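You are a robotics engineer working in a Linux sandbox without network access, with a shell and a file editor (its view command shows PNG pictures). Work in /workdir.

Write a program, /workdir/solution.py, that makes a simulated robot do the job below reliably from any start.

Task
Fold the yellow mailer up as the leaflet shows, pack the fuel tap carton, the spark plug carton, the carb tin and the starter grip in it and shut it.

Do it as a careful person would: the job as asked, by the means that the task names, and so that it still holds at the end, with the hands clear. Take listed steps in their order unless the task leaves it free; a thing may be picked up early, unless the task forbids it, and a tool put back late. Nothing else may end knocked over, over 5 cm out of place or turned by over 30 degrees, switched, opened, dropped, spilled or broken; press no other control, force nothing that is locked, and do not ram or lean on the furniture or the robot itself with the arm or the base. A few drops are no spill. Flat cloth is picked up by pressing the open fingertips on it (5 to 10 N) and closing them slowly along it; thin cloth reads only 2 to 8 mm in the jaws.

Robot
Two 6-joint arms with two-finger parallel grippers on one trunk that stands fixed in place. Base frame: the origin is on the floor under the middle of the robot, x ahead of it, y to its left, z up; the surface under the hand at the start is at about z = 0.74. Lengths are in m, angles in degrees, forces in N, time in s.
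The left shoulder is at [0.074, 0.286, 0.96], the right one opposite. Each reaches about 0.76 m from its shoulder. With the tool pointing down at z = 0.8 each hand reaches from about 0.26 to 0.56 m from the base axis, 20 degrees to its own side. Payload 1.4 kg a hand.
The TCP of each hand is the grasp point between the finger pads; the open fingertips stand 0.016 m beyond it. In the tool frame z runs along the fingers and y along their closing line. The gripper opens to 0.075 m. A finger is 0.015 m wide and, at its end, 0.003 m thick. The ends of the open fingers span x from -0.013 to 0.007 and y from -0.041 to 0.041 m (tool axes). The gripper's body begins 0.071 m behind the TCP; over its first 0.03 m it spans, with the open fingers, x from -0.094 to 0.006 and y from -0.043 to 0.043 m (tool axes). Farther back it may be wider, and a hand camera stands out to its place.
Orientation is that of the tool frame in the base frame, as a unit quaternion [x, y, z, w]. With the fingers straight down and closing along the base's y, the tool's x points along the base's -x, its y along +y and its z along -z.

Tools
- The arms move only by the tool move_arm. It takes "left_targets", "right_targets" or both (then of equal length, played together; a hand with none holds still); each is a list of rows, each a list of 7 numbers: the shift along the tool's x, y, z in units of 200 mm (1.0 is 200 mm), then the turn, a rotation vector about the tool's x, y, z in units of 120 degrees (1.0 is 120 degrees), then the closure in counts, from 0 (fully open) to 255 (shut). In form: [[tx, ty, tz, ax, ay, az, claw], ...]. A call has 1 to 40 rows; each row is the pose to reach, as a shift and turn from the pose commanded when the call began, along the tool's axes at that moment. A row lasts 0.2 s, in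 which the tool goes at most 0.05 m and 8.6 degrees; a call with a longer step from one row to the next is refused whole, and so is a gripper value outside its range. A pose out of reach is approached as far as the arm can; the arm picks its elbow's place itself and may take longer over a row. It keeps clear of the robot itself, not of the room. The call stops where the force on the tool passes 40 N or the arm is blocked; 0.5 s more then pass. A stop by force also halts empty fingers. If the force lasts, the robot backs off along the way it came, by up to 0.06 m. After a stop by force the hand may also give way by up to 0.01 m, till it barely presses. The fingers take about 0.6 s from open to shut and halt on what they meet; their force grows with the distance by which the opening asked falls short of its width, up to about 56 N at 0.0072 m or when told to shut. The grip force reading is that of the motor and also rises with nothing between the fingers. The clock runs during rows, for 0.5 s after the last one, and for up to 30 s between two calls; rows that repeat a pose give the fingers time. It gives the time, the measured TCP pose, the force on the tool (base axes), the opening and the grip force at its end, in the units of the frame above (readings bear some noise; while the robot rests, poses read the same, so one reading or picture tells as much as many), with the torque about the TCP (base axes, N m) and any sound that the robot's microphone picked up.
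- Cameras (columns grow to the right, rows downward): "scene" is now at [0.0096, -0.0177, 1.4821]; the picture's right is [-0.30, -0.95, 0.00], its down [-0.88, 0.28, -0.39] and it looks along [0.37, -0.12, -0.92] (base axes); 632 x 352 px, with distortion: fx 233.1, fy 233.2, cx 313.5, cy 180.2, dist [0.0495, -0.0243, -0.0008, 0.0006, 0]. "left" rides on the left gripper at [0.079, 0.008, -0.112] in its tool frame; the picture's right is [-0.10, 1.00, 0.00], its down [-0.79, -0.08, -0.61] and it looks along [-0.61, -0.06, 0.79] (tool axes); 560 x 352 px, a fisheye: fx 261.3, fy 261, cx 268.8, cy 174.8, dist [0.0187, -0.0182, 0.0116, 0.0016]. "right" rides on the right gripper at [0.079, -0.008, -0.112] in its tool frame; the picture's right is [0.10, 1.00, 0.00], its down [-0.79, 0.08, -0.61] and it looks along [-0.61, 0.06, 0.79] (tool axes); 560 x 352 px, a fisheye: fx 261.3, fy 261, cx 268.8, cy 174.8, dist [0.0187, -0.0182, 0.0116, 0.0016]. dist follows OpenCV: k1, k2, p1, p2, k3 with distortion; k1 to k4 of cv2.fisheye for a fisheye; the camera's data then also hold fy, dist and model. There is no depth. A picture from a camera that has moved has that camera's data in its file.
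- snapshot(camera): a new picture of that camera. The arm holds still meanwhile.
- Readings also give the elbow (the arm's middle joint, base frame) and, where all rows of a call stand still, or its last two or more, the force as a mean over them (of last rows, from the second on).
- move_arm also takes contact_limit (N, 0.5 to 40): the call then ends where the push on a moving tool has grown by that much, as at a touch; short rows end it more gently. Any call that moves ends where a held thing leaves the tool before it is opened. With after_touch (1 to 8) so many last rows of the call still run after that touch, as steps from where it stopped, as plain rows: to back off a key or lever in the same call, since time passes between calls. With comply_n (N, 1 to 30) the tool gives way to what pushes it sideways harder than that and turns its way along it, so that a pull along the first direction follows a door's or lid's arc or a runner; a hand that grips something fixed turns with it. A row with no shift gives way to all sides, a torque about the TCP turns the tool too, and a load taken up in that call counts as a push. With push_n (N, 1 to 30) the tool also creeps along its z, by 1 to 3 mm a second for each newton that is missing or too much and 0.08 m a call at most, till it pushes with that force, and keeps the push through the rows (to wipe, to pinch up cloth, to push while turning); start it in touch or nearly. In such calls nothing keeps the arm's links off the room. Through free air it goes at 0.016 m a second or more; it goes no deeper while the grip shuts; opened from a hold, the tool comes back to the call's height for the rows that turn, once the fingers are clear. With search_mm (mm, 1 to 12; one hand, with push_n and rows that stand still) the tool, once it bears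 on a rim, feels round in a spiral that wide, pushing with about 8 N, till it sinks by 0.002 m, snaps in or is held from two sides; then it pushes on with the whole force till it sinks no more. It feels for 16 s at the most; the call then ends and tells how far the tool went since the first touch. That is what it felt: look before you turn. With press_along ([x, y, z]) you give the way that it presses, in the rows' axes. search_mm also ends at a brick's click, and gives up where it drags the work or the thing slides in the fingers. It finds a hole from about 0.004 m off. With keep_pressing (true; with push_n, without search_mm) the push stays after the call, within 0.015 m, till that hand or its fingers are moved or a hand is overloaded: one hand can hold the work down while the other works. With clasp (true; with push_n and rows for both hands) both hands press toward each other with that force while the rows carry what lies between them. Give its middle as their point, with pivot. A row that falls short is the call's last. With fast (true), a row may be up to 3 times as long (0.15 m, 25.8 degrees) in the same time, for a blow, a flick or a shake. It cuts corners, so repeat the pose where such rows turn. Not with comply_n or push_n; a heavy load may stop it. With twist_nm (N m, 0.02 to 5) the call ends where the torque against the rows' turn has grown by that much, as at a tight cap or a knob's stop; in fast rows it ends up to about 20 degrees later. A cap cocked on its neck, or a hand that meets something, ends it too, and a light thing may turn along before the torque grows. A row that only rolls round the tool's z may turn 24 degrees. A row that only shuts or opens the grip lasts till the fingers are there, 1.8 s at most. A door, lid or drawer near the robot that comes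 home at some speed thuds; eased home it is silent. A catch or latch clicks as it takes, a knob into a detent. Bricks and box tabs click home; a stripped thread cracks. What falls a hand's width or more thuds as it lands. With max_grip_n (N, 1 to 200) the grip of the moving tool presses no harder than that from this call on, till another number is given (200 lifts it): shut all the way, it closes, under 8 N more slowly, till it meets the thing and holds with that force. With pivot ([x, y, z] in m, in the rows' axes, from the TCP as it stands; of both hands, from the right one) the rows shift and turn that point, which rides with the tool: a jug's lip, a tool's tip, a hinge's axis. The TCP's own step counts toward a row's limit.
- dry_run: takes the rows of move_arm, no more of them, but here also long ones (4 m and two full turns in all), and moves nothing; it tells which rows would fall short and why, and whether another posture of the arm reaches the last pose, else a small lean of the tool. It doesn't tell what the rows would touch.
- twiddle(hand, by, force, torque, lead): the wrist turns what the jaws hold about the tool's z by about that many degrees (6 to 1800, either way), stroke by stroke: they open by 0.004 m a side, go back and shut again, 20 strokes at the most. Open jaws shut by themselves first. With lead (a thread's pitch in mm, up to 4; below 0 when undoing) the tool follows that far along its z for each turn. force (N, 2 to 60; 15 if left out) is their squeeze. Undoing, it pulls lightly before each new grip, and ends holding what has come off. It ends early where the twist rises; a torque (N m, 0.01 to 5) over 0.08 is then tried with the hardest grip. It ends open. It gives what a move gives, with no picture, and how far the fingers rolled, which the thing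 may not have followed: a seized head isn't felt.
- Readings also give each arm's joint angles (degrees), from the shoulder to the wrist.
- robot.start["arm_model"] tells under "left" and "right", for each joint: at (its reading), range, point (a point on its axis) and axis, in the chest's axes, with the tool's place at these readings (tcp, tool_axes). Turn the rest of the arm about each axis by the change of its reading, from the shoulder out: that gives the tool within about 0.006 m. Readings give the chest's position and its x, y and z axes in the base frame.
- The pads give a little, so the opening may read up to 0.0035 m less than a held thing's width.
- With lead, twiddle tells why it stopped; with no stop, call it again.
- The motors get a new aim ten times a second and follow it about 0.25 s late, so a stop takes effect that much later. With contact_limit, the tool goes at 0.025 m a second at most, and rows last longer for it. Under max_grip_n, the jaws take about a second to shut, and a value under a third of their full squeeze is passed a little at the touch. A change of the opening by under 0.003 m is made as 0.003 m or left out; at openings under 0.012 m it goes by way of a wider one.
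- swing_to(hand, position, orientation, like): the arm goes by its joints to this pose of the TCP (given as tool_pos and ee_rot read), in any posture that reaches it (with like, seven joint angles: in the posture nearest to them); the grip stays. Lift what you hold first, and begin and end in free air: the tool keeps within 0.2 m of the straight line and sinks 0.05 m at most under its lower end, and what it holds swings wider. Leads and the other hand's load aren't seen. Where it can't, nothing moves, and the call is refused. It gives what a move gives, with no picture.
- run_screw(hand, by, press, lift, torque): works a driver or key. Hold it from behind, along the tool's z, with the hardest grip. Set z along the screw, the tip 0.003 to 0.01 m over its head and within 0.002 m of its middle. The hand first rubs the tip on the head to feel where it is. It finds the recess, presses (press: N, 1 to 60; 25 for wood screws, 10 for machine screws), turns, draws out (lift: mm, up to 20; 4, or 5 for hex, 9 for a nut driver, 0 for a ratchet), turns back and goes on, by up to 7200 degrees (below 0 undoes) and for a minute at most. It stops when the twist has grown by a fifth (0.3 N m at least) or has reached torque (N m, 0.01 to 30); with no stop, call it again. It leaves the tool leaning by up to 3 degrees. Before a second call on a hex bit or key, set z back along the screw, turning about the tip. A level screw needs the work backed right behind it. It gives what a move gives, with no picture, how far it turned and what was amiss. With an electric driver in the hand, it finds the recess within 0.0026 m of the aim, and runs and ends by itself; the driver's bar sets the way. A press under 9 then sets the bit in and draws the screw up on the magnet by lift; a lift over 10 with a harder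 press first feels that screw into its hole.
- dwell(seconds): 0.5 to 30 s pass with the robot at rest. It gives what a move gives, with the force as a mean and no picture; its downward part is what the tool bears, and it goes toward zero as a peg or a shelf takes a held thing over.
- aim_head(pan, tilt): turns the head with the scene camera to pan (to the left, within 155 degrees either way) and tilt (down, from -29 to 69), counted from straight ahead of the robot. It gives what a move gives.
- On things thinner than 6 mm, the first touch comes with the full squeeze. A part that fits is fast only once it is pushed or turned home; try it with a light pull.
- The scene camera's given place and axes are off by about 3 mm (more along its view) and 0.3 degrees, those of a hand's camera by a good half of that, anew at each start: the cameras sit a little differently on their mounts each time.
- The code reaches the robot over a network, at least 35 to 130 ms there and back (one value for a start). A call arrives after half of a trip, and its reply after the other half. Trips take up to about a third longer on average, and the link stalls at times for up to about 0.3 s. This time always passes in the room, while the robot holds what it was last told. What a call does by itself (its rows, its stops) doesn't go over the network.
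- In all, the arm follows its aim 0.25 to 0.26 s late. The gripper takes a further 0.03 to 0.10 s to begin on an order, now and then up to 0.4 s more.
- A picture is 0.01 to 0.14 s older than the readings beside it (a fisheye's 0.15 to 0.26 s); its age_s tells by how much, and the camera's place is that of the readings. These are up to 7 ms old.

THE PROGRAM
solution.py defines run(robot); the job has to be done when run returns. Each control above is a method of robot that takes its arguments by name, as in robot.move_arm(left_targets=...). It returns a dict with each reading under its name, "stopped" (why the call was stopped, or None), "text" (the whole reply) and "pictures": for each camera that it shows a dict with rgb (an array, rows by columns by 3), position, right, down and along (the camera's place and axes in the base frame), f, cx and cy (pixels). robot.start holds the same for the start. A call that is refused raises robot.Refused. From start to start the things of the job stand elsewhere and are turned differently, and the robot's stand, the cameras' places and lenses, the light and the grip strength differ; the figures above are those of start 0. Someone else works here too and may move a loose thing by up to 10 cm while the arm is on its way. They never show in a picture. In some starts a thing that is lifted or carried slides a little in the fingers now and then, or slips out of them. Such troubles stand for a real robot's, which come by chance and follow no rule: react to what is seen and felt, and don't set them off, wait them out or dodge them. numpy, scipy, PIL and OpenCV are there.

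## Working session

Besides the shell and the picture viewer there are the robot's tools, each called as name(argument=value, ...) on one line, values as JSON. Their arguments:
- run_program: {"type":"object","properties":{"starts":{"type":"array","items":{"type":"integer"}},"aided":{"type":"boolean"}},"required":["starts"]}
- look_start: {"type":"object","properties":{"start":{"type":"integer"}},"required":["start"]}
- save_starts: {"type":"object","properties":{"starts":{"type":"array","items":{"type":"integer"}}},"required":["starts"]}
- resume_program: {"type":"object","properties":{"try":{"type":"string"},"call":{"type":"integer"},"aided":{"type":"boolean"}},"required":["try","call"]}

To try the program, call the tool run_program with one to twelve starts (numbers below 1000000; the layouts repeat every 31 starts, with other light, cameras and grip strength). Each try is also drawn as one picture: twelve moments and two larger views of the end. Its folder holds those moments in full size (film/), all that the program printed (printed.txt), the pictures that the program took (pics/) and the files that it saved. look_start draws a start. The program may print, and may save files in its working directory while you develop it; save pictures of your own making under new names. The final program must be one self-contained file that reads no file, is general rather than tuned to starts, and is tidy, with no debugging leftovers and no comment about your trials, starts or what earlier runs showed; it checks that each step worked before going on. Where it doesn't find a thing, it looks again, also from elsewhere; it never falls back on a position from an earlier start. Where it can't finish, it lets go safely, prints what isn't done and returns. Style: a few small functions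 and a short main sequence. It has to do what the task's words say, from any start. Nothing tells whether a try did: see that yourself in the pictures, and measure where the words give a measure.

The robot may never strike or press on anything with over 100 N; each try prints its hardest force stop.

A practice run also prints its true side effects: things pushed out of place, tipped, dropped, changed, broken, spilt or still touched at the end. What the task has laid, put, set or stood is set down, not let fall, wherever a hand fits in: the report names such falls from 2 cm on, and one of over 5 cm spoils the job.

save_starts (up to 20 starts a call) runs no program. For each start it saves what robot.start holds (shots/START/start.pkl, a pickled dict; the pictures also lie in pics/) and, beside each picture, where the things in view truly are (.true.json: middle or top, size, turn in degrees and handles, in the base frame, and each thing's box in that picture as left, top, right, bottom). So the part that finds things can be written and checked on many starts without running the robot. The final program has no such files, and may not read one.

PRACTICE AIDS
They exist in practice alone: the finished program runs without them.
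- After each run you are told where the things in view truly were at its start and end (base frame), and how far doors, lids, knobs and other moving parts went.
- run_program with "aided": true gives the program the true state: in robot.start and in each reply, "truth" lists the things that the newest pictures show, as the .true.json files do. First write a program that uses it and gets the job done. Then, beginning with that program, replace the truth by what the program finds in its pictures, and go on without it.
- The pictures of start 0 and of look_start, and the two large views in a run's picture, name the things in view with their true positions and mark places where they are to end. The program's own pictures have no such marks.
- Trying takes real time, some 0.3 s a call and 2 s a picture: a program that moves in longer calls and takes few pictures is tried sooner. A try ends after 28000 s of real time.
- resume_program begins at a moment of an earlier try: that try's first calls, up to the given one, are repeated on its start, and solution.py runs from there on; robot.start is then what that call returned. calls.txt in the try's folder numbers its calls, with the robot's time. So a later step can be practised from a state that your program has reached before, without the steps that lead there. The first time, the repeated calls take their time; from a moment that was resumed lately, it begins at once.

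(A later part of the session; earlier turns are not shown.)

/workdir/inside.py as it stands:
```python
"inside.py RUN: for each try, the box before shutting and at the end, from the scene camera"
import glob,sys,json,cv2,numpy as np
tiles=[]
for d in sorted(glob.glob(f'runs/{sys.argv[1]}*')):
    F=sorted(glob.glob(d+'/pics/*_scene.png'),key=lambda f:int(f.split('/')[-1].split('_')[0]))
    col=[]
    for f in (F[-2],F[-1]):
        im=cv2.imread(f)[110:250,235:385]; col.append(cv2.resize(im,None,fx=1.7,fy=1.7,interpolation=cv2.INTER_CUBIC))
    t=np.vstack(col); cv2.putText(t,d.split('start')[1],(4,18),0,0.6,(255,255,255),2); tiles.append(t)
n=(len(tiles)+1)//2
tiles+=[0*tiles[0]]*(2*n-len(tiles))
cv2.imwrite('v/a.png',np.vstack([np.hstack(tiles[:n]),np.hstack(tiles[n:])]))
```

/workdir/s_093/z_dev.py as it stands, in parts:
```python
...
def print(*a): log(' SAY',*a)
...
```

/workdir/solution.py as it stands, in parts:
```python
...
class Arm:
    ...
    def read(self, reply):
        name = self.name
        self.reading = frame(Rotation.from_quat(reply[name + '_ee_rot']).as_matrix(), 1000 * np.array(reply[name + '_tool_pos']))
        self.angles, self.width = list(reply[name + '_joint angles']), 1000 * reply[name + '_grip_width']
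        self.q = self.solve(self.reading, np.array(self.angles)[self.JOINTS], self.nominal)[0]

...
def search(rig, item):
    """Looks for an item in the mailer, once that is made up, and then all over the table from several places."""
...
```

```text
truly, parts that move: yellow mailer left outer wall turns from 90 (shut) to 0 (open) degrees: 0 at the start, -5.2 to 90.5 on the way, 89.6 at the end; yellow mailer left wall top turns from 90 (shut) to 0 (open) degrees: 0 at the start, -0.2 to 99.2 on the way, 82.3 at the end; yellow mailer left back ear turns from 90 (shut) to 0 (open) degrees: 0 at the start, -26.2 to 155.6 on the way, 89.6 at the end; yellow mailer left front ear turns from 90 (shut) to 0 (open) degrees: -0 at the start, -0 to 169.5 on the way, 89.6 at the end; yellow mailer back wall turns from 90 (shut) to 0 (open) degrees: -0 at the start, -6.1 to 146.8 on the way, 91.1 at the end; yellow mailer left inner wall turns from 90 (shut) to 0 (open) degrees: 0 at the start, 0 to 110.4 on the way, 97 at the end; yellow mailer front wall turns from 90 (shut) to 0 (open) degrees: 0 at the start, 0 to 92.1 on the way, 89.2 at the end; yellow mailer right outer wall turns from 90 (shut) to 0 (open) degrees: 0 at the start, 0 to 90.8 on the way, 89.6 at the end
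the starter grip slipped out of the fingers
The mailer is folded, packed and shut.

start 4055: the program ran to its end; ended at 1309 s after 595 calls; force stops 0; side effects: none; picture: runs/097_start4055/film.png
truly, at the start (base frame, m): yellow mailer middle [0.376, 0.031, 0.741], turned -78.0 degrees; fuel tap carton middle [0.23, -0.135, 0.751], turned -94.0 degrees; yellow mailer inside top [0.38, 0.032, 0.743], turned -78.0 degrees; spark plug carton middle [0.241, 0.338, 0.751], turned 129.0 degrees; carb tin middle [0.359, -0.288, 0.749], turned -43.0 degrees; starter grip middle [0.462, 0.272, 0.749], turned -67.0 degrees; yellow mailer right front ear middle [0.31, -0.121, 0.741], turned to -0.0 degrees (shut 90.0, open 0.0); yellow mailer right outer wall middle [0.406, -0.106, 0.741], turned to 0.0 degrees (shut 90.0, open 0.0); yellow mailer right wall top middle [0.413, -0.14, 0.741], turned to 0.0 degrees (shut 90.0, open 0.0); yellow mailer right inner wall middle [0.42, -0.173, 0.741], turned to 0.0 degrees (shut 90.0, open 0.0); yellow mailer front wall middle [0.28, 0.01, 0.741], turned to 0.0 degrees (shut 90.0, open 0.0); yellow mailer left front ear middle [0.252, 0.142, 0.741], turned to -0.0 degrees (shut 90.0, open 0.0); yellow mailer left outer wall middle [0.346, 0.168, 0.741], turned to 0.0 degrees (shut 90.0, open 0.0); yellow mailer left wall top middle [0.338, 0.202, 0.741], turned to 0.0 degrees (shut 90.0, open 0.0); yellow mailer left inner wall middle [0.331, 0.235, 0.741], turned to 0.0 degrees (shut 90.0, open 0.0); yellow mailer right back ear middle [0.499, -0.08, 0.741], turned to 0.0 degrees (shut 90.0, open 0.0)
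truly, at the end (base frame, m): yellow mailer right wall top middle [0.411, -0.054, 0.805], turned to 82.4 degrees (shut 90.0, open 0.0); yellow mailer left wall top middle [0.405, 0.156, 0.805], turned to 80.6 degrees (shut 90.0, open 0.0); yellow mailer right lid wing middle [0.41, -0.045, 0.779], turned to 93.2 degrees (shut 90.0, open 0.0); yellow mailer right outer wall middle [0.411, -0.058, 0.773], turned to 89.6 degrees (shut 90.0, open 0.0); yellow mailer right inner wall middle [0.411, -0.051, 0.774], turned to 96.9 degrees (shut 90.0, open 0.0); yellow mailer left outer wall middle [0.405, 0.159, 0.773], turned to 89.6 degrees (shut 90.0, open 0.0); yellow mailer left lid wing middle [0.405, 0.146, 0.779], turned to 95.2 degrees (shut 90.0, open 0.0); yellow mailer left inner wall middle [0.406, 0.152, 0.775], turned to 98.6 degrees (shut 90.0, open 0.0); yellow mailer lid middle [0.408, 0.051, 0.802], turned to 91.0 degrees (shut 90.0, open 0.0); yellow mailer back wall middle [0.474, 0.053, 0.773], turned to 91.1 degrees (shut 90.0, open 0.0); yellow mailer front wall middle [0.341, 0.049, 0.773], turned to 89.3 degrees (shut 90.0, open 0.0); mailer leaflet middle [0.644, -0.356, 0.873], turned -102.0 degrees
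truly, parts that move: yellow mailer right front ear turns from 90 (shut) to 0 (open) degrees: -0 at the start, -0 to 171.7 on the way, 89.6 at the end; yellow mailer right outer wall turns from 90 (shut) to 0 (open) degrees: 0 at the start, -0.1 to 90.8 on the way, 89.6 at the end; yellow mailer right wall top turns from 90 (shut) to 0 (open) degrees: 0 at the start, -0.7 to 99.1 on the way, 82.4 at the end; yellow mailer right inner wall turns from 90 (shut) to 0 (open) degrees: 0 at the start, 0 to 111.9 on the way, 96.9 at the end; yellow mailer front wall turns from 90 (shut) to 0 (open) degrees: 0 at the start, 0 to 92.1 on the way, 89.3 at the end; yellow mailer left front ear turns from 90 (shut) to 0 (open) degrees: -0 at the start, -0 to 171 on the way, 89.6 at the end; yellow mailer left outer wall turns from 90 (shut) to 0 (open) degrees: 0 at the start, -5.4 to 90.4 on the way, 89.6 at the end; yellow mailer left wall top turns from 90 (shut) to 0 (open) degrees: 0 at the start, -0.2 to 99.4 on the way, 80.6 at the end
The mailer is folded, packed and shut.

start 4056: the program ran to its end; ended at 1314 s after 601 calls; force stops 0; side effects: none; picture: runs/097_start4056/film.png
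truly, at the start (base frame, m): yellow mailer middle [0.282, -0.009, 0.741], turned -121.0 degrees; fuel tap carton middle [0.287, -0.351, 0.751], turned 138.0 degrees; yellow mailer inside top [0.285, -0.011, 0.743], turned -121.0 degrees; spark plug carton middle [0.34, 0.292, 0.751], turned -135.0 degrees; carb tin middle [0.423, -0.327, 0.749], turned 149.0 degrees; starter grip middle [0.558, 0.16, 0.749], turned -40.0 degrees; yellow mailer left outer wall middle [0.354, 0.111, 0.741], turned to 0.0 degrees (shut 90.0, open 0.0); yellow mailer right back ear middle [0.295, -0.174, 0.741], turned to 0.0 degrees (shut 90.0, open 0.0); yellow mailer right lid wing middle [0.387, -0.213, 0.741], turned to 0.0 degrees (shut 90.0, open 0.0); yellow mailer left wall top middle [0.372, 0.141, 0.741], turned to 0.0 degrees (shut 90.0, open 0.0); yellow mailer left front ear middle [0.268, 0.157, 0.741], turned to -0.0 degrees (shut 90.0, open 0.0); yellow mailer left inner wall middle [0.389, 0.171, 0.741], turned to 0.0 degrees (shut 90.0, open 0.0); yellow mailer left back ear middle [0.434, 0.057, 0.741], turned to 0.0 degrees (shut 90.0, open 0.0); yellow mailer front wall middle [0.198, 0.042, 0.741], turned to 0.0 degrees (shut 90.0, open 0.0); yellow mailer right outer wall middle [0.209, -0.128, 0.741], turned to 0.0 degrees (shut 90.0, open 0.0); yellow mailer right wall top middle [0.191, -0.158, 0.741], turned to 0.0 degrees (shut 90.0, open 0.0)
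truly, at the end (base frame, m): yellow mailer right wall top middle [0.411, -0.11, 0.805], turned to 83.3 degrees (shut 90.0, open 0.0); yellow mailer left wall top middle [0.409, 0.1, 0.805], turned to 80.6 degrees (shut 90.0, open 0.0); yellow mailer right lid wing middle [0.41, -0.1, 0.779], turned to 95.0 degrees (shut 90.0, open 0.0); yellow mailer right outer wall middle [0.411, -0.113, 0.773], turned to 89.6 degrees (shut 90.0, open 0.0); yellow mailer left outer wall middle [0.409, 0.104, 0.773], turned to 89.6 degrees (shut 90.0, open 0.0); yellow mailer left lid wing middle [0.409, 0.09, 0.779], turned to 95.0 degrees (shut 90.0, open 0.0); yellow mailer right inner wall middle [0.411, -0.106, 0.774], turned to 96.0 degrees (shut 90.0, open 0.0); yellow mailer left inner wall middle [0.409, 0.097, 0.775], turned to 98.6 degrees (shut 90.0, open 0.0); yellow mailer lid middle [0.41, -0.005, 0.802], turned to 90.8 degrees (shut 90.0, open 0.0); yellow mailer back wall middle [0.476, -0.004, 0.773], turned to 91.2 degrees (shut 90.0, open 0.0); yellow mailer front wall middle [0.343, -0.005, 0.773], turned to 89.2 degrees (shut 90.0, open 0.0); mailer leaflet middle [0.688, -0.457, 0.873], turned -83.0 degrees
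truly, parts that move: yellow mailer left outer wall turns from 90 (shut) to 0 (open) degrees: 0 at the start, -5.4 to 90.5 on the way, 89.6 at the end; yellow mailer right back ear turns from 90 (shut) to 0 (open) degrees: 0 at the start, -27.8 to 151.8 on the way, 89.6 at the end; yellow mailer right lid wing turns from 90 (shut) to 0 (open) degrees: 0 at the start, 0 to 169.6 on the way, 95 at the end; yellow mailer left wall top turns from 90 (shut) to 0 (open) degrees: 0 at the start, -0.2 to 99.2 on the way, 80.6 at the end; yellow mailer left front ear turns from 90 (shut) to 0 (open) degrees: -0 at the start, -0 to 171.1 on the way, 89.6 at the end; yellow mailer left inner wall turns from 90 (shut) to 0 (open) degrees: 0 at the start, 0 to 110 on the way, 98.6 at the end; yellow mailer left back ear turns from 90 (shut) to 0 (open) degrees: 0 at the start, -28 to 158.1 on the way, 89.6 at the end; yellow mailer front wall turns from 90 (shut) to 0 (open) degrees: 0 at the start, 0 to 92.1 on the way, 89.2 at the end
The mailer is folded, packed and shut.

start 4057: the program ran to its end; ended at 1292 s after 581 calls; force stops 0; side effects: none; picture: runs/097_start4057/film.png
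truly, at the start (base frame, m): yellow mailer middle [0.357, 0.074, 0.741], turned -101.0 degrees; fuel tap carton middle [0.308, -0.282, 0.751], turned 5.0 degrees; yellow mailer inside top [0.361, 0.074, 0.743], turned -101.0 degrees; spark plug carton middle [0.429, 0.371, 0.751], turned -117.0 degrees; carb tin middle [0.457, -0.177, 0.749], turned -3.0 degrees; starter grip middle [0.579, 0.314, 0.749], turned -97.0 degrees; yellow mailer right wall top middle [0.323, -0.097, 0.741], turned to 0.0 degrees (shut 90.0, open 0.0); yellow mailer right inner wall middle [0.316, -0.131, 0.741], turned to 0.0 degrees (shut 90.0, open 0.0); yellow mailer right outer wall middle [0.33, -0.063, 0.741], turned to 0.0 degrees (shut 90.0, open 0.0); yellow mailer right front ear middle [0.236, -0.039, 0.741], turned to -0.0 degrees (shut 90.0, open 0.0); yellow mailer right back ear middle [0.426, -0.077, 0.741], turned to 0.0 degrees (shut 90.0, open 0.0); yellow mailer left front ear middle [0.289, 0.226, 0.741], turned to -0.0 degrees (shut 90.0, open 0.0); yellow mailer front wall middle [0.261, 0.094, 0.741], turned to 0.0 degrees (shut 90.0, open 0.0); yellow mailer left outer wall middle [0.385, 0.212, 0.741], turned to 0.0 degrees (shut 90.0, open 0.0); yellow mailer left wall top middle [0.392, 0.246, 0.741], turned to 0.0 degrees (shut 90.0, open 0.0); yellow mailer left inner wall middle [0.398, 0.279, 0.741], turned to 0.0 degrees (shut 90.0, open 0.0)
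truly, at the end (base frame, m): yellow mailer left wall top middle [0.41, 0.098, 0.805], turned to 82.0 degrees (shut 90.0, open 0.0); yellow mailer right wall top middle [0.418, -0.112, 0.805], turned to 82.7 degrees (shut 90.0, open 0.0); yellow mailer left outer wall middle [0.409, 0.101, 0.773], turned to 89.6 degrees (shut 90.0, open 0.0); yellow mailer left lid wing middle [0.41, 0.086, 0.779], turned to 98.3 degrees (shut 90.0, open 0.0); yellow mailer right outer wall middle [0.418, -0.116, 0.773], turned to 89.6 degrees (shut 90.0, open 0.0); yellow mailer left inner wall middle [0.41, 0.094, 0.774], turned to 97.2 degrees (shut 90.0, open 0.0); yellow mailer right lid wing middle [0.417, -0.101, 0.779], turned to 96.4 degrees (shut 90.0, open 0.0); yellow mailer right inner wall middle [0.417, -0.108, 0.774], turned to 96.6 degrees (shut 90.0, open 0.0); yellow mailer lid middle [0.414, -0.007, 0.802], turned to 91.1 degrees (shut 90.0, open 0.0); yellow mailer back wall middle [0.479, -0.005, 0.773], turned to 90.9 degrees (shut 90.0, open 0.0); yellow mailer front wall middle [0.347, -0.01, 0.773], turned to 89.4 degrees (shut 90.0, open 0.0); mailer leaflet middle [0.709, -0.247, 0.873], turned -106.0 degrees
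truly, parts that move: yellow mailer right wall top turns from 90 (shut) to 0 (open) degrees: 0 at the start, -0.7 to 98.5 on the way, 82.7 at the end; yellow mailer right inner wall turns from 90 (shut) to 0 (open) degrees: 0 at the start, 0 to 111.2 on the way, 96.6 at the end; yellow mailer right outer wall turns from 90 (shut) to 0 (open) degrees: 0 at the start, 0 to 90.9 on the way, 89.6 at the end; yellow mailer right front ear turns from 90 (shut) to 0 (open) degrees: -0 at the start, -0 to 172 on the way, 89.6 at the end; yellow mailer right back ear turns from 90 (shut) to 0 (open) degrees: 0 at the start, -21.1 to 155.1 on the way, 89.6 at the end; yellow mailer left front ear turns from 90 (shut) to 0 (open) degrees: -0 at the start, -0 to 168.7 on the way, 89.6 at the end; yellow mailer front wall turns from 90 (shut) to 0 (open) degrees: 0 at the start, 0 to 92.1 on the way, 89.4 at the end; yellow mailer left outer wall turns from 90 (shut) to 0 (open) degrees: 0 at the start, -5.8 to 90.4 on the way, 89.6 at the end
The mailer is folded, packed and shut.

start 4058: the program ran to its end; ended at 1277 s after 580 calls; force stops 0; side effects: none; picture: runs/097_start4058/film.png
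truly, at the start (base frame, m): yellow mailer middle [0.357, 0.023, 0.741], turned -74.0 degrees; fuel tap carton middle [0.482, -0.291, 0.751], turned 97.0 degrees; yellow mailer inside top [0.361, 0.024, 0.743], turned -74.0 degrees; spark plug carton middle [0.38, 0.327, 0.751], turned 72.0 degrees; carb tin middle [0.569, -0.126, 0.749], turned 68.0 degrees; starter grip middle [0.478, 0.318, 0.749], turned 29.0 degrees; yellow mailer left inner wall middle [0.299, 0.224, 0.741], turned to 0.0 degrees (shut 90.0, open 0.0); yellow mailer left back ear middle [0.413, 0.179, 0.741], turned to 0.0 degrees (shut 90.0, open 0.0); yellow mailer left wall top middle [0.309, 0.191, 0.741], turned to 0.0 degrees (shut 90.0, open 0.0); yellow mailer left outer wall middle [0.318, 0.157, 0.741], turned to 0.0 degrees (shut 90.0, open 0.0); yellow mailer left lid wing middle [0.512, 0.193, 0.741], turned to 0.0 degrees (shut 90.0, open 0.0); yellow mailer left front ear middle [0.227, 0.126, 0.741], turned to -0.0 degrees (shut 90.0, open 0.0); yellow mailer front wall middle [0.263, -0.004, 0.741], turned to 0.0 degrees (shut 90.0, open 0.0); yellow mailer right front ear middle [0.302, -0.133, 0.741], turned to -0.0 degrees (shut 90.0, open 0.0); yellow mailer back wall middle [0.452, 0.05, 0.741], turned to -0.0 degrees (shut 90.0, open 0.0); yellow mailer right outer wall middle [0.396, -0.111, 0.741], turned to 0.0 degrees (shut 90.0, open 0.0)
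truly, at the end (base frame, m): yellow mailer left wall top middle [0.414, 0.099, 0.805], turned to 82.3 degrees (shut 90.0, open 0.0); yellow mailer right wall top middle [0.414, -0.112, 0.805], turned to 83.4 degrees (shut 90.0, open 0.0); yellow mailer right outer wall middle [0.414, -0.115, 0.773], turned to 89.6 degrees (shut 90.0, open 0.0); yellow mailer left outer wall middle [0.414, 0.102, 0.773], turned to 89.6 degrees (shut 90.0, open 0.0); yellow mailer left lid wing middle [0.413, 0.088, 0.779], turned to 94.9 degrees (shut 90.0, open 0.0); yellow mailer right lid wing middle [0.414, -0.101, 0.779], turned to 95.5 degrees (shut 90.0, open 0.0); yellow mailer left inner wall middle [0.414, 0.095, 0.774], turned to 97.0 degrees (shut 90.0, open 0.0); yellow mailer right inner wall middle [0.414, -0.108, 0.774], turned to 95.9 degrees (shut 90.0, open 0.0); yellow mailer lid middle [0.414, -0.007, 0.802], turned to 90.9 degrees (shut 90.0, open 0.0); yellow mailer back wall middle [0.48, -0.006, 0.773], turned to 91.1 degrees (shut 90.0, open 0.0); yellow mailer front wall middle [0.347, -0.007, 0.773], turned to 89.3 degrees (shut 90.0, open 0.0); mailer leaflet middle [0.799, -0.335, 0.873], turned -96.0 degrees
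truly, parts that move: yellow mailer left inner wall turns from 90 (shut) to 0 (open) degrees: 0 at the start, 0 to 109 on the way, 97 at the end; yellow mailer left back ear turns from 90 (shut) to 0 (open) degrees: 0 at the start, -21.2 to 153.2 on the way, 89.6 at the end; yellow mailer left wall top turns from 90 (shut) to 0 (open) degrees: 0 at the start, -0.2 to 99.3 on the way, 82.3 at the end; yellow mailer left outer wall turns from 90 (shut) to 0 (open) degrees: 0 at the start, -4.9 to 90.4 on the way, 89.6 at the end; yellow mailer left lid wing turns from 90 (shut) to 0 (open) degrees: 0 at the start, -14.2 to 167.1 on the way, 94.9 at the end; yellow mailer left front ear turns from 90 (shut) to 0 (open) degrees: -0 at the start, -0 to 169.7 on the way, 89.6 at the end; yellow mailer front wall turns from 90 (shut) to 0 (open) degrees: 0 at the start, 0 to 92.1 on the way, 89.3 at the end; yellow mailer right front ear turns from 90 (shut) to 0 (open) degrees: -0 at the start, -0 to 171.9 on the way, 89.6 at the end
The mailer is folded, packed and shut.

start 4059: the program ran to its end; ended at 1241 s after 551 calls; force stops 0; side effects: none; picture: runs/097_start4059/film.png
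truly, at the start (base frame, m): yellow mailer middle [0.351, -0.126, 0.741], turned -68.0 degrees; fuel tap carton middle [0.493, -0.44, 0.751], turned -98.0 degrees; yellow mailer inside top [0.354, -0.124, 0.743], turned -68.0 degrees; spark plug carton middle [0.627, 0.141, 0.751], turned -74.0 degrees; carb tin middle [0.381, -0.433, 0.749], turned -147.0 degrees; starter grip middle [0.443, 0.277, 0.749], turned 32.0 degrees; yellow mailer right outer wall middle [0.404, -0.256, 0.741], turned to 0.0 degrees (shut 90.0, open 0.0); yellow mailer right wall top middle [0.417, -0.288, 0.741], turned to 0.0 degrees (shut 90.0, open 0.0); yellow mailer right front ear middle [0.312, -0.287, 0.741], turned to -0.0 degrees (shut 90.0, open 0.0); yellow mailer right inner wall middle [0.43, -0.319, 0.741], turned to 0.0 degrees (shut 90.0, open 0.0); yellow mailer right back ear middle [0.491, -0.214, 0.741], turned to 0.0 degrees (shut 90.0, open 0.0); yellow mailer front wall middle [0.26, -0.163, 0.741], turned to 0.0 degrees (shut 90.0, open 0.0); yellow mailer back wall middle [0.441, -0.089, 0.741], turned to -0.0 degrees (shut 90.0, open 0.0); yellow mailer right lid wing middle [0.578, -0.163, 0.741], turned to 0.0 degrees (shut 90.0, open 0.0); yellow mailer lid middle [0.53, -0.052, 0.741], turned to -0.0 degrees (shut 90.0, open 0.0); yellow mailer left outer wall middle [0.297, 0.004, 0.741], turned to 0.0 degrees (shut 90.0, open 0.0)
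truly, at the end (base frame, m): yellow mailer right wall top middle [0.417, -0.106, 0.805], turned to 85.5 degrees (shut 90.0, open 0.0); yellow mailer left wall top middle [0.419, 0.105, 0.805], turned to 81.8 degrees (shut 90.0, open 0.0); yellow mailer right outer wall middle [0.417, -0.109, 0.773], turned to 89.6 degrees (shut 90.0, open 0.0); yellow mailer right lid wing middle [0.417, -0.094, 0.779], turned to 97.5 degrees (shut 90.0, open 0.0); yellow mailer right inner wall middle [0.417, -0.102, 0.774], turned to 93.8 degrees (shut 90.0, open 0.0); yellow mailer left outer wall middle [0.419, 0.108, 0.773], turned to 89.6 degrees (shut 90.0, open 0.0); yellow mailer left lid wing middle [0.418, 0.094, 0.779], turned to 96.7 degrees (shut 90.0, open 0.0); yellow mailer left inner wall middle [0.419, 0.101, 0.774], turned to 97.5 degrees (shut 90.0, open 0.0); yellow mailer lid middle [0.419, -0.001, 0.802], turned to 91.0 degrees (shut 90.0, open 0.0); yellow mailer back wall middle [0.484, -0.001, 0.773], turned to 91.0 degrees (shut 90.0, open 0.0); yellow mailer front wall middle [0.351, 0.0, 0.773], turned to 89.3 degrees (shut 90.0, open 0.0); mailer leaflet middle [0.749, -0.444, 0.873], turned -92.0 degrees
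truly, parts that move: yellow mailer right outer wall turns from 90 (shut) to 0 (open) degrees: 0 at the start, -0.1 to 90.8 on the way, 89.6 at the end; yellow mailer right wall top turns from 90 (shut) to 0 (open) degrees: 0 at the start, -0.7 to 99 on the way, 85.5 at the end; yellow mailer right front ear turns from 90 (shut) to 0 (open) degrees: -0 at the start, -0 to 172 on the way, 89.6 at the end; yellow mailer right inner wall turns from 90 (shut) to 0 (open) degrees: 0 at the start, 0 to 106.9 on the way, 93.8 at the end; yellow mailer right back ear turns from 90 (shut) to 0 (open) degrees: 0 at the start, -26.6 to 155.4 on the way, 89.6 at the end; yellow mailer front wall turns from 90 (shut) to 0 (open) degrees: 0 at the start, 0 to 92.1 on the way, 89.3 at the end; yellow mailer back wall turns from 90 (shut) to 0 (open) degrees: -0 at the start, -5.8 to 147 on the way, 91 at the end; yellow mailer right lid wing turns from 90 (shut) to 0 (open) degrees: 0 at the start, 0 to 170.8 on the way, 97.5 at the end
The mailer is folded, packed and shut.

start 4060: the program ran to its end; ended at 1329 s after 635 calls; force stops 0; side effects: none; picture: runs/097_start4060/film.png
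truly, at the start (base frame, m): yellow mailer middle [0.287, 0.043, 0.741], turned -88.0 degrees; fuel tap carton middle [0.488, -0.163, 0.751], turned 13.0 degrees; yellow mailer inside top [0.291, 0.044, 0.743], turned -88.0 degrees; spark plug carton middle [0.279, 0.381, 0.751], turned -49.0 degrees; carb tin middle [0.425, -0.287, 0.749], turned -100.0 degrees; starter grip middle [0.52, 0.256, 0.749], turned 153.0 degrees; yellow mailer right outer wall middle [0.293, -0.096, 0.741], turned to 0.0 degrees (shut 90.0, open 0.0); yellow mailer left back ear middle [0.378, 0.182, 0.741], turned to 0.0 degrees (shut 90.0, open 0.0); yellow mailer right wall top middle [0.294, -0.131, 0.741], turned to 0.0 degrees (shut 90.0, open 0.0); yellow mailer right back ear middle [0.389, -0.087, 0.741], turned to 0.0 degrees (shut 90.0, open 0.0); yellow mailer right inner wall middle [0.296, -0.166, 0.741], turned to 0.0 degrees (shut 90.0, open 0.0); yellow mailer left wall top middle [0.28, 0.218, 0.741], turned to 0.0 degrees (shut 90.0, open 0.0); yellow mailer left outer wall middle [0.281, 0.183, 0.741], turned to 0.0 degrees (shut 90.0, open 0.0); yellow mailer left inner wall middle [0.278, 0.252, 0.741], turned to 0.0 degrees (shut 90.0, open 0.0); yellow mailer left lid wing middle [0.478, 0.172, 0.741], turned to 0.0 degrees (shut 90.0, open 0.0); yellow mailer right front ear middle [0.196, -0.095, 0.741], turned to -0.0 degrees (shut 90.0, open 0.0)
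truly, at the end (base frame, m): yellow mailer left wall top middle [0.395, 0.102, 0.805], turned to 82.7 degrees (shut 90.0, open 0.0); yellow mailer right wall top middle [0.402, -0.109, 0.805], turned to 84.4 degrees (shut 90.0, open 0.0); yellow mailer left outer wall middle [0.395, 0.105, 0.773], turned to 89.6 degrees (shut 90.0, open 0.0); yellow mailer left lid wing middle [0.395, 0.09, 0.779], turned to 97.3 degrees (shut 90.0, open 0.0); yellow mailer left inner wall middle [0.395, 0.098, 0.774], turned to 96.6 degrees (shut 90.0, open 0.0); yellow mailer right outer wall middle [0.403, -0.112, 0.773], turned to 89.6 degrees (shut 90.0, open 0.0); yellow mailer right lid wing middle [0.402, -0.098, 0.779], turned to 96.7 degrees (shut 90.0, open 0.0); yellow mailer right inner wall middle [0.402, -0.105, 0.774], turned to 94.9 degrees (shut 90.0, open 0.0); yellow mailer lid middle [0.399, -0.003, 0.802], turned to 90.9 degrees (shut 90.0, open 0.0); yellow mailer back wall middle [0.465, -0.001, 0.773], turned to 91.2 degrees (shut 90.0, open 0.0); yellow mailer front wall middle [0.332, -0.006, 0.773], turned to 89.2 degrees (shut 90.0, open 0.0); mailer leaflet middle [0.689, -0.32, 0.873], turned -87.0 degrees
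truly, parts that move: yellow mailer right outer wall turns from 90 (shut) to 0 (open) degrees: 0 at the start, -0.1 to 90.8 on the way, 89.6 at the end; yellow mailer left back ear turns from 90 (shut) to 0 (open) degrees: 0 at the start, -23.8 to 152.7 on the way, 89.6 at the end; yellow mailer right wall top turns from 90 (shut) to 0 (open) degrees: 0 at the start, -0.7 to 98.9 on the way, 84.4 at the end; yellow mailer right back ear turns from 90 (shut) to 0 (open) degrees: 0 at the start, -23.5 to 151.6 on the way, 89.6 at the end; yellow mailer right inner wall turns from 90 (shut) to 0 (open) degrees: 0 at the start, 0 to 110.6 on the way, 94.9 at the end; yellow mailer left wall top turns from 90 (shut) to 0 (open) degrees: 0 at the start, -0.2 to 99.4 on the way, 82.7 at the end; yellow mailer left outer wall turns from 90 (shut) to 0 (open) degrees: 0 at the start, -5.5 to 90.4 on the way, 89.6 at the end; yellow mailer left inner wall turns from 90 (shut) to 0 (open) degrees: 0 at the start, 0 to 108.9 on the way, 96.6 at the end
the fuel tap carton slipped out of the fingers
The mailer is folded, packed and shut.

start 4031: the program ran to its end; ended at 1262 s after 582 calls; force stops 0; side effects: none; picture: runs/097_start4031/film.png
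truly, at the start (base frame, m): yellow mailer middle [0.438, -0.121, 0.741], turned -61.0 degrees; fuel tap carton middle [0.428, -0.42, 0.751], turned 70.0 degrees; yellow mailer inside top [0.441, -0.119, 0.743], turned -61.0 degrees; spark plug carton middle [0.565, 0.249, 0.751], turned 67.0 degrees; carb tin middle [0.675, -0.349, 0.749], turned 90.0 degrees; starter grip middle [0.436, 0.194, 0.749], turned -48.0 degrees; yellow mailer front wall middle [0.352, -0.168, 0.741], turned to 0.0 degrees (shut 90.0, open 0.0); yellow mailer right front ear middle [0.417, -0.286, 0.741], turned to -0.0 degrees (shut 90.0, open 0.0); yellow mailer left front ear middle [0.288, -0.049, 0.741], turned to -0.0 degrees (shut 90.0, open 0.0); yellow mailer right outer wall middle [0.505, -0.244, 0.741], turned to 0.0 degrees (shut 90.0, open 0.0); yellow mailer right wall top middle [0.521, -0.275, 0.741], turned to 0.0 degrees (shut 90.0, open 0.0); yellow mailer right inner wall middle [0.538, -0.305, 0.741], turned to 0.0 degrees (shut 90.0, open 0.0); yellow mailer left outer wall middle [0.371, 0.002, 0.741], turned to 0.0 degrees (shut 90.0, open 0.0); yellow mailer back wall middle [0.524, -0.074, 0.741], turned to -0.0 degrees (shut 90.0, open 0.0); yellow mailer left wall top middle [0.354, 0.033, 0.741], turned to 0.0 degrees (shut 90.0, open 0.0); yellow mailer right back ear middle [0.587, -0.193, 0.741], turned to 0.0 degrees (shut 90.0, open 0.0)
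truly, at the end (base frame, m): yellow mailer left wall top middle [0.413, 0.099, 0.805], turned to 83.0 degrees (shut 90.0, open 0.0); yellow mailer right wall top middle [0.421, -0.111, 0.805], turned to 81.5 degrees (shut 90.0, open 0.0); yellow mailer left outer wall middle [0.413, 0.102, 0.773], turned to 89.6 degrees (shut 90.0, open 0.0); yellow mailer left lid wing middle [0.413, 0.089, 0.779], turned to 95.7 degrees (shut 90.0, open 0.0); yellow mailer right lid wing middle [0.42, -0.101, 0.779], turned to 94.9 degrees (shut 90.0, open 0.0); yellow mailer right outer wall middle [0.421, -0.115, 0.773], turned to 89.6 degrees (shut 90.0, open 0.0); yellow mailer left inner wall middle [0.413, 0.095, 0.774], turned to 96.3 degrees (shut 90.0, open 0.0); yellow mailer right inner wall middle [0.42, -0.107, 0.774], turned to 97.8 degrees (shut 90.0, open 0.0); yellow mailer lid middle [0.417, -0.006, 0.802], turned to 90.8 degrees (shut 90.0, open 0.0); yellow mailer back wall middle [0.483, -0.004, 0.773], turned to 91.2 degrees (shut 90.0, open 0.0); yellow mailer front wall middle [0.35, -0.008, 0.773], turned to 89.2 degrees (shut 90.0, open 0.0)
truly, parts that move: yellow mailer front wall turns from 90 (shut) to 0 (open) degrees: 0 at the start, 0 to 92.1 on the way, 89.2 at the end; yellow mailer right front ear turns from 90 (shut) to 0 (open) degrees: -0 at the start, -0 to 172 on the way, 89.6 at the end; yellow mailer left front ear turns from 90 (shut) to 0 (open) degrees: -0 at the start, -0 to 169.6 on the way, 89.6 at the end; yellow mailer right outer wall turns from 90 (shut) to 0 (open) degrees: 0 at the start, 0 to 90.8 on the way, 89.6 at the end; yellow mailer right wall top turns from 90 (shut) to 0 (open) degrees: 0 at the start, -0.7 to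 99 on the way, 81.5 at the end; yellow mailer right inner wall turns from 90 (shut) to 0 (open) degrees: 0 at the start, 0 to 113.4 on the way, 97.8 at the end; yellow mailer left outer wall turns from 90 (shut) to 0 (open) degrees: 0 at the start, -4.5 to 90.4 on the way, 89.6 at the end; yellow mailer back wall turns from 90 (shut) to 0 (open) degrees: -0 at the start, -6.5 to 146 on the way, 91.2 at the end
The mailer is folded, packed and shut.

start 4034: the program ran to its end; ended at 1269 s after 595 calls; force stops 0; side effects: none; picture: runs/097_start4034/film.png
truly, at the start (base frame, m): yellow mailer middle [0.318, -0.091, 0.741], turned -76.0 degrees; fuel tap carton middle [0.435, -0.378, 0.751], turned 57.0 degrees; yellow mailer inside top [0.321, -0.09, 0.743], turned -76.0 degrees; spark plug carton middle [0.305, 0.307, 0.751], turned 161.0 degrees; carb tin middle [0.197, -0.365, 0.749], turned 14.0 degrees; starter grip middle [0.457, 0.168, 0.749], turned 105.0 degrees; yellow mailer left wall top middle [0.276, 0.079, 0.741], turned to 0.0 degrees (shut 90.0, open 0.0); yellow mailer right front ear middle [0.255, -0.245, 0.741], turned to -0.0 degrees (shut 90.0, open 0.0); yellow mailer left outer wall middle [0.285, 0.045, 0.741], turned to 0.0 degrees (shut 90.0, open 0.0); yellow mailer left inner wall middle [0.268, 0.113, 0.741], turned to 0.0 degrees (shut 90.0, open 0.0); yellow mailer right wall top middle [0.359, -0.261, 0.741], turned to 0.0 degrees (shut 90.0, open 0.0); yellow mailer left back ear middle [0.38, 0.063, 0.741], turned to 0.0 degrees (shut 90.0, open 0.0); yellow mailer right outer wall middle [0.351, -0.227, 0.741], turned to 0.0 degrees (shut 90.0, open 0.0); yellow mailer right inner wall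 middle [0.367, -0.294, 0.741], turned to 0.0 degrees (shut 90.0, open 0.0); yellow mailer left front ear middle [0.192, 0.018, 0.741], turned to -0.0 degrees (shut 90.0, open 0.0); yellow mailer right back ear middle [0.443, -0.199, 0.741], turned to 0.0 degrees (shut 90.0, open 0.0)
truly, at the end (base frame, m): yellow mailer left wall top middle [0.407, 0.142, 0.805], turned to 83.0 degrees (shut 90.0, open 0.0); yellow mailer right wall top middle [0.416, -0.068, 0.805], turned to 83.1 degrees (shut 90.0, open 0.0); yellow mailer left outer wall middle [0.407, 0.145, 0.773], turned to 89.6 degrees (shut 90.0, open 0.0); yellow mailer left lid wing middle [0.407, 0.13, 0.779], turned to 99.2 degrees (shut 90.0, open 0.0); yellow mailer left inner wall middle [0.407, 0.138, 0.774], turned to 96.3 degrees (shut 90.0, open 0.0); yellow mailer right outer wall middle [0.416, -0.071, 0.773], turned to 89.6 degrees (shut 90.0, open 0.0); yellow mailer right lid wing middle [0.416, -0.058, 0.779], turned to 95.6 degrees (shut 90.0, open 0.0); yellow mailer right inner wall middle [0.416, -0.064, 0.774], turned to 96.2 degrees (shut 90.0, open 0.0); yellow mailer lid middle [0.412, 0.037, 0.802], turned to 91.0 degrees (shut 90.0, open 0.0); yellow mailer back wall middle [0.477, 0.04, 0.773], turned to 91.0 degrees (shut 90.0, open 0.0); yellow mailer front wall middle [0.345, 0.034, 0.773], turned to 89.3 degrees (shut 90.0, open 0.0); mailer leaflet middle [0.641, -0.417, 0.873], turned -93.0 degrees
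truly, parts that move: yellow mailer left wall top turns from 90 (shut) to 0 (open) degrees: 0 at the start, -0.2 to 99.1 on the way, 83 at the end; yellow mailer right front ear turns from 90 (shut) to 0 (open) degrees: -0 at the start, -0 to 171.2 on the way, 89.6 at the end; yellow mailer left outer wall turns from 90 (shut) to 0 (open) degrees: 0 at the start, -5.1 to 90.5 on the way, 89.6 at the end; yellow mailer left inner wall turns from 90 (shut) to 0 (open) degrees: 0 at the start, 0 to 110.2 on the way, 96.3 at the end; yellow mailer right wall top turns from 90 (shut) to 0 (open) degrees: 0 at the start, -0.7 to 99.3 on the way, 83.1 at the end; yellow mailer left back ear turns from 90 (shut) to 0 (open) degrees: 0 at the start, -27.8 to 158.4 on the way, 89.6 at the end; yellow mailer right outer wall turns from 90 (shut) to 0 (open) degrees: 0 at the start, 0 to 90.7 on the way, 89.6 at the end; yellow mailer right inner wall turns from 90 (shut) to 0 (open) degrees: 0 at the start, 0 to 110.6 on the way, 96.2 at the end
The mailer is folded, packed and shut.

start 4035: the program ran to its end; ended at 1295 s after 575 calls; force stops 0; side effects: none; picture: runs/097_start4035/film.png
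truly, at the start (base frame, m): yellow mailer middle [0.297, 0.094, 0.741], turned -101.0 degrees; fuel tap carton middle [0.252, -0.302, 0.751], turned 158.0 degrees; yellow mailer inside top [0.301, 0.094, 0.743], turned -101.0 degrees; spark plug carton middle [0.359, 0.439, 0.751], turned -131.0 degrees; carb tin middle [0.369, -0.169, 0.749], turned -179.0 degrees; starter grip middle [0.533, 0.257, 0.749], turned 24.0 degrees; yellow mailer right outer wall middle [0.27, -0.043, 0.741], turned to 0.0 degrees (shut 90.0, open 0.0); yellow mailer right wall top middle [0.264, -0.077, 0.741], turned to 0.0 degrees (shut 90.0, open 0.0); yellow mailer left inner wall middle [0.337, 0.3, 0.741], turned to 0.0 degrees (shut 90.0, open 0.0); yellow mailer right inner wall middle [0.257, -0.111, 0.741], turned to 0.0 degrees (shut 90.0, open 0.0); yellow mailer left wall top middle [0.33, 0.266, 0.741], turned to 0.0 degrees (shut 90.0, open 0.0); yellow mailer left outer wall middle [0.323, 0.232, 0.741], turned to 0.0 degrees (shut 90.0, open 0.0); yellow mailer right front ear middle [0.176, -0.02, 0.741], turned to -0.0 degrees (shut 90.0, open 0.0); yellow mailer right back ear middle [0.366, -0.056, 0.741], turned to 0.0 degrees (shut 90.0, open 0.0); yellow mailer left back ear middle [0.417, 0.208, 0.741], turned to 0.0 degrees (shut 90.0, open 0.0); yellow mailer left front ear middle [0.227, 0.245, 0.741], turned to -0.0 degrees (shut 90.0, open 0.0)
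truly, at the end (base frame, m): yellow mailer left wall top middle [0.411, 0.097, 0.805], turned to 81.5 degrees (shut 90.0, open 0.0); yellow mailer right wall top middle [0.419, -0.113, 0.805], turned to 82.6 degrees (shut 90.0, open 0.0); yellow mailer left outer wall middle [0.411, 0.1, 0.773], turned to 89.6 degrees (shut 90.0, open 0.0); yellow mailer left lid wing middle [0.411, 0.085, 0.779], turned to 98.5 degrees (shut 90.0, open 0.0); yellow mailer left inner wall middle [0.411, 0.093, 0.774], turned to 97.8 degrees (shut 90.0, open 0.0); yellow mailer right outer wall middle [0.419, -0.117, 0.773], turned to 89.6 degrees (shut 90.0, open 0.0); yellow mailer right lid wing middle [0.418, -0.103, 0.779], turned to 95.2 degrees (shut 90.0, open 0.0); yellow mailer right inner wall middle [0.419, -0.11, 0.774], turned to 96.7 degrees (shut 90.0, open 0.0); yellow mailer lid middle [0.415, -0.008, 0.802], turned to 91.0 degrees (shut 90.0, open 0.0); yellow mailer back wall middle [0.481, -0.006, 0.773], turned to 91.1 degrees (shut 90.0, open 0.0); yellow mailer front wall middle [0.348, -0.011, 0.773], turned to 89.3 degrees (shut 90.0, open 0.0); mailer leaflet middle [0.759, -0.238, 0.873], turned -90.0 degrees
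truly, parts that move: yellow mailer right outer wall turns from 90 (shut) to 0 (open) degrees: 0 at the start, -0.1 to 90.8 on the way, 89.6 at the end; yellow mailer right wall top turns from 90 (shut) to 0 (open) degrees: 0 at the start, -0.7 to 99 on the way, 82.6 at the end; yellow mailer left inner wall turns from 90 (shut) to 0 (open) degrees: 0 at the start, 0 to 108.7 on the way, 97.8 at the end; yellow mailer right inner wall turns from 90 (shut) to 0 (open) degrees: 0 at the start, 0 to 111.5 on the way, 96.7 at the end; yellow mailer left wall top turns from 90 (shut) to 0 (open) degrees: 0 at the start, -0.2 to 99.4 on the way, 81.5 at the end; yellow mailer left outer wall turns from 90 (shut) to 0 (open) degrees: 0 at the start, -6 to 90.5 on the way, 89.6 at the end; yellow mailer right front ear turns from 90 (shut) to 0 (open) degrees: -0 at the start, -0 to 172 on the way, 89.6 at the end; yellow mailer right back ear turns from 90 (shut) to 0 (open) degrees: 0 at the start, -21.4 to 151.8 on the way, 89.6 at the end
The mailer is folded, packed and shut.
```

```bash
cd /workdir; python3 leaftrack.py 097 | cut -c1-200 | sed 's/(np[^c]*c-/ c-/'; python3 inside.py 097
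```

```text
097_start4031  c-004:(0.0, 0.0) last 619
097_start4034  c-005:(0.0, 0.0) last 606
097_start4035  c-005:(0.0, 0.0) last 611
097_start4052  c-005:(0.0, 0.0) last 670
097_start4053  c-004:(0.0, 0.0) last 620
097_start4054  c-005:(0.0, 0.0) last 644
097_start4055  c-004:(0.0, 0.0) last 604
097_start4056  c-005:(0.0, 0.0) last 614
097_start4057  c-005:(0.0, 0.0) last 617
097_start4058  c-005:(0.0, 0.0) last 616
097_start4059  c-004:(0.0, 0.0) last 585
097_start4060  c-005:(0.0, 0.0) last 671
```

View /workdir/v/a.png

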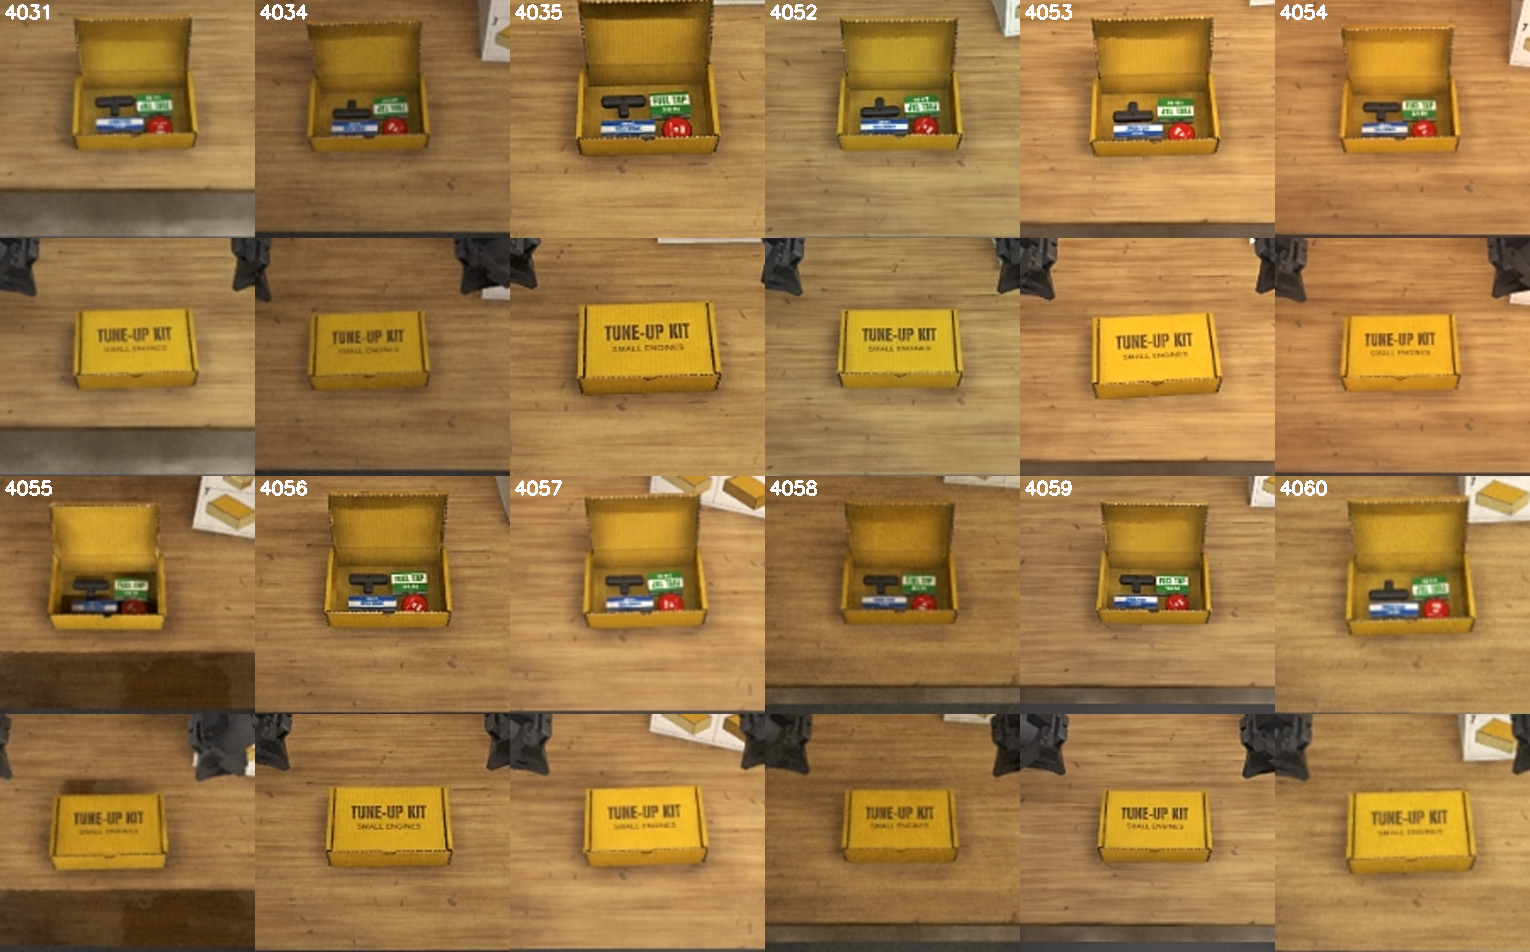

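```bash
cd /workdir; cmp solution.py sol_096.py && echo same; python3 -m pyflakes solution.py 2>&1 | head; grep -n "open(\|pickle\|truth\|print(\|import " solution.py; python3 - <<'E'
import ast,re
s=open('/workdir/solution.py').read(); t=ast.parse(s)
names=[n.name for n in ast.walk(t) if isinstance(n,(ast.FunctionDef,ast.ClassDef))]+[x.id for n in t.body if isinstance(n,ast.Assign) for g in n.targets for x in ast.walk(g) if isinstance(x,ast.Name)]
print('unused:',[n for n in set(names) if len(re.findall(r'\b'+n+r'\b',s))<2])
print('longest line',max(map(len,s.split('\n'))),'longest fn',sorted([(n.end_lineno-n.lineno+1,n.name) for n in ast.walk(t) if isinstance(n,ast.FunctionDef)])[-4:])
print([l.strip() for l in s.split('\n') if re.search(r'\b(trial|layout|run \d|start \d|earlier|debug|TODO)',l,re.I)])
E
```

```text
same
python3.13: No module named pyflakes
6:import itertools
7:import re
8:from collections import namedtuple
9:from contextlib import suppress
10:from functools import partial
12:import cv2
13:import numpy as np
14:from scipy import ndimage
15:from scipy.linalg import block_diag
16:from scipy.spatial.transform import Rotation
1666:            print(trouble)
1678:            print('Not done:', ', '.join(goal for goal, _, _ in STEPS[number:]))
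1680:    print('The mailer is folded, packed and shut.')
unused: ['run']
longest line 143 longest fn [(23, 'plan'), (23, 'start_front'), (25, 'blank_panels'), (28, 'fit')]
[]
```

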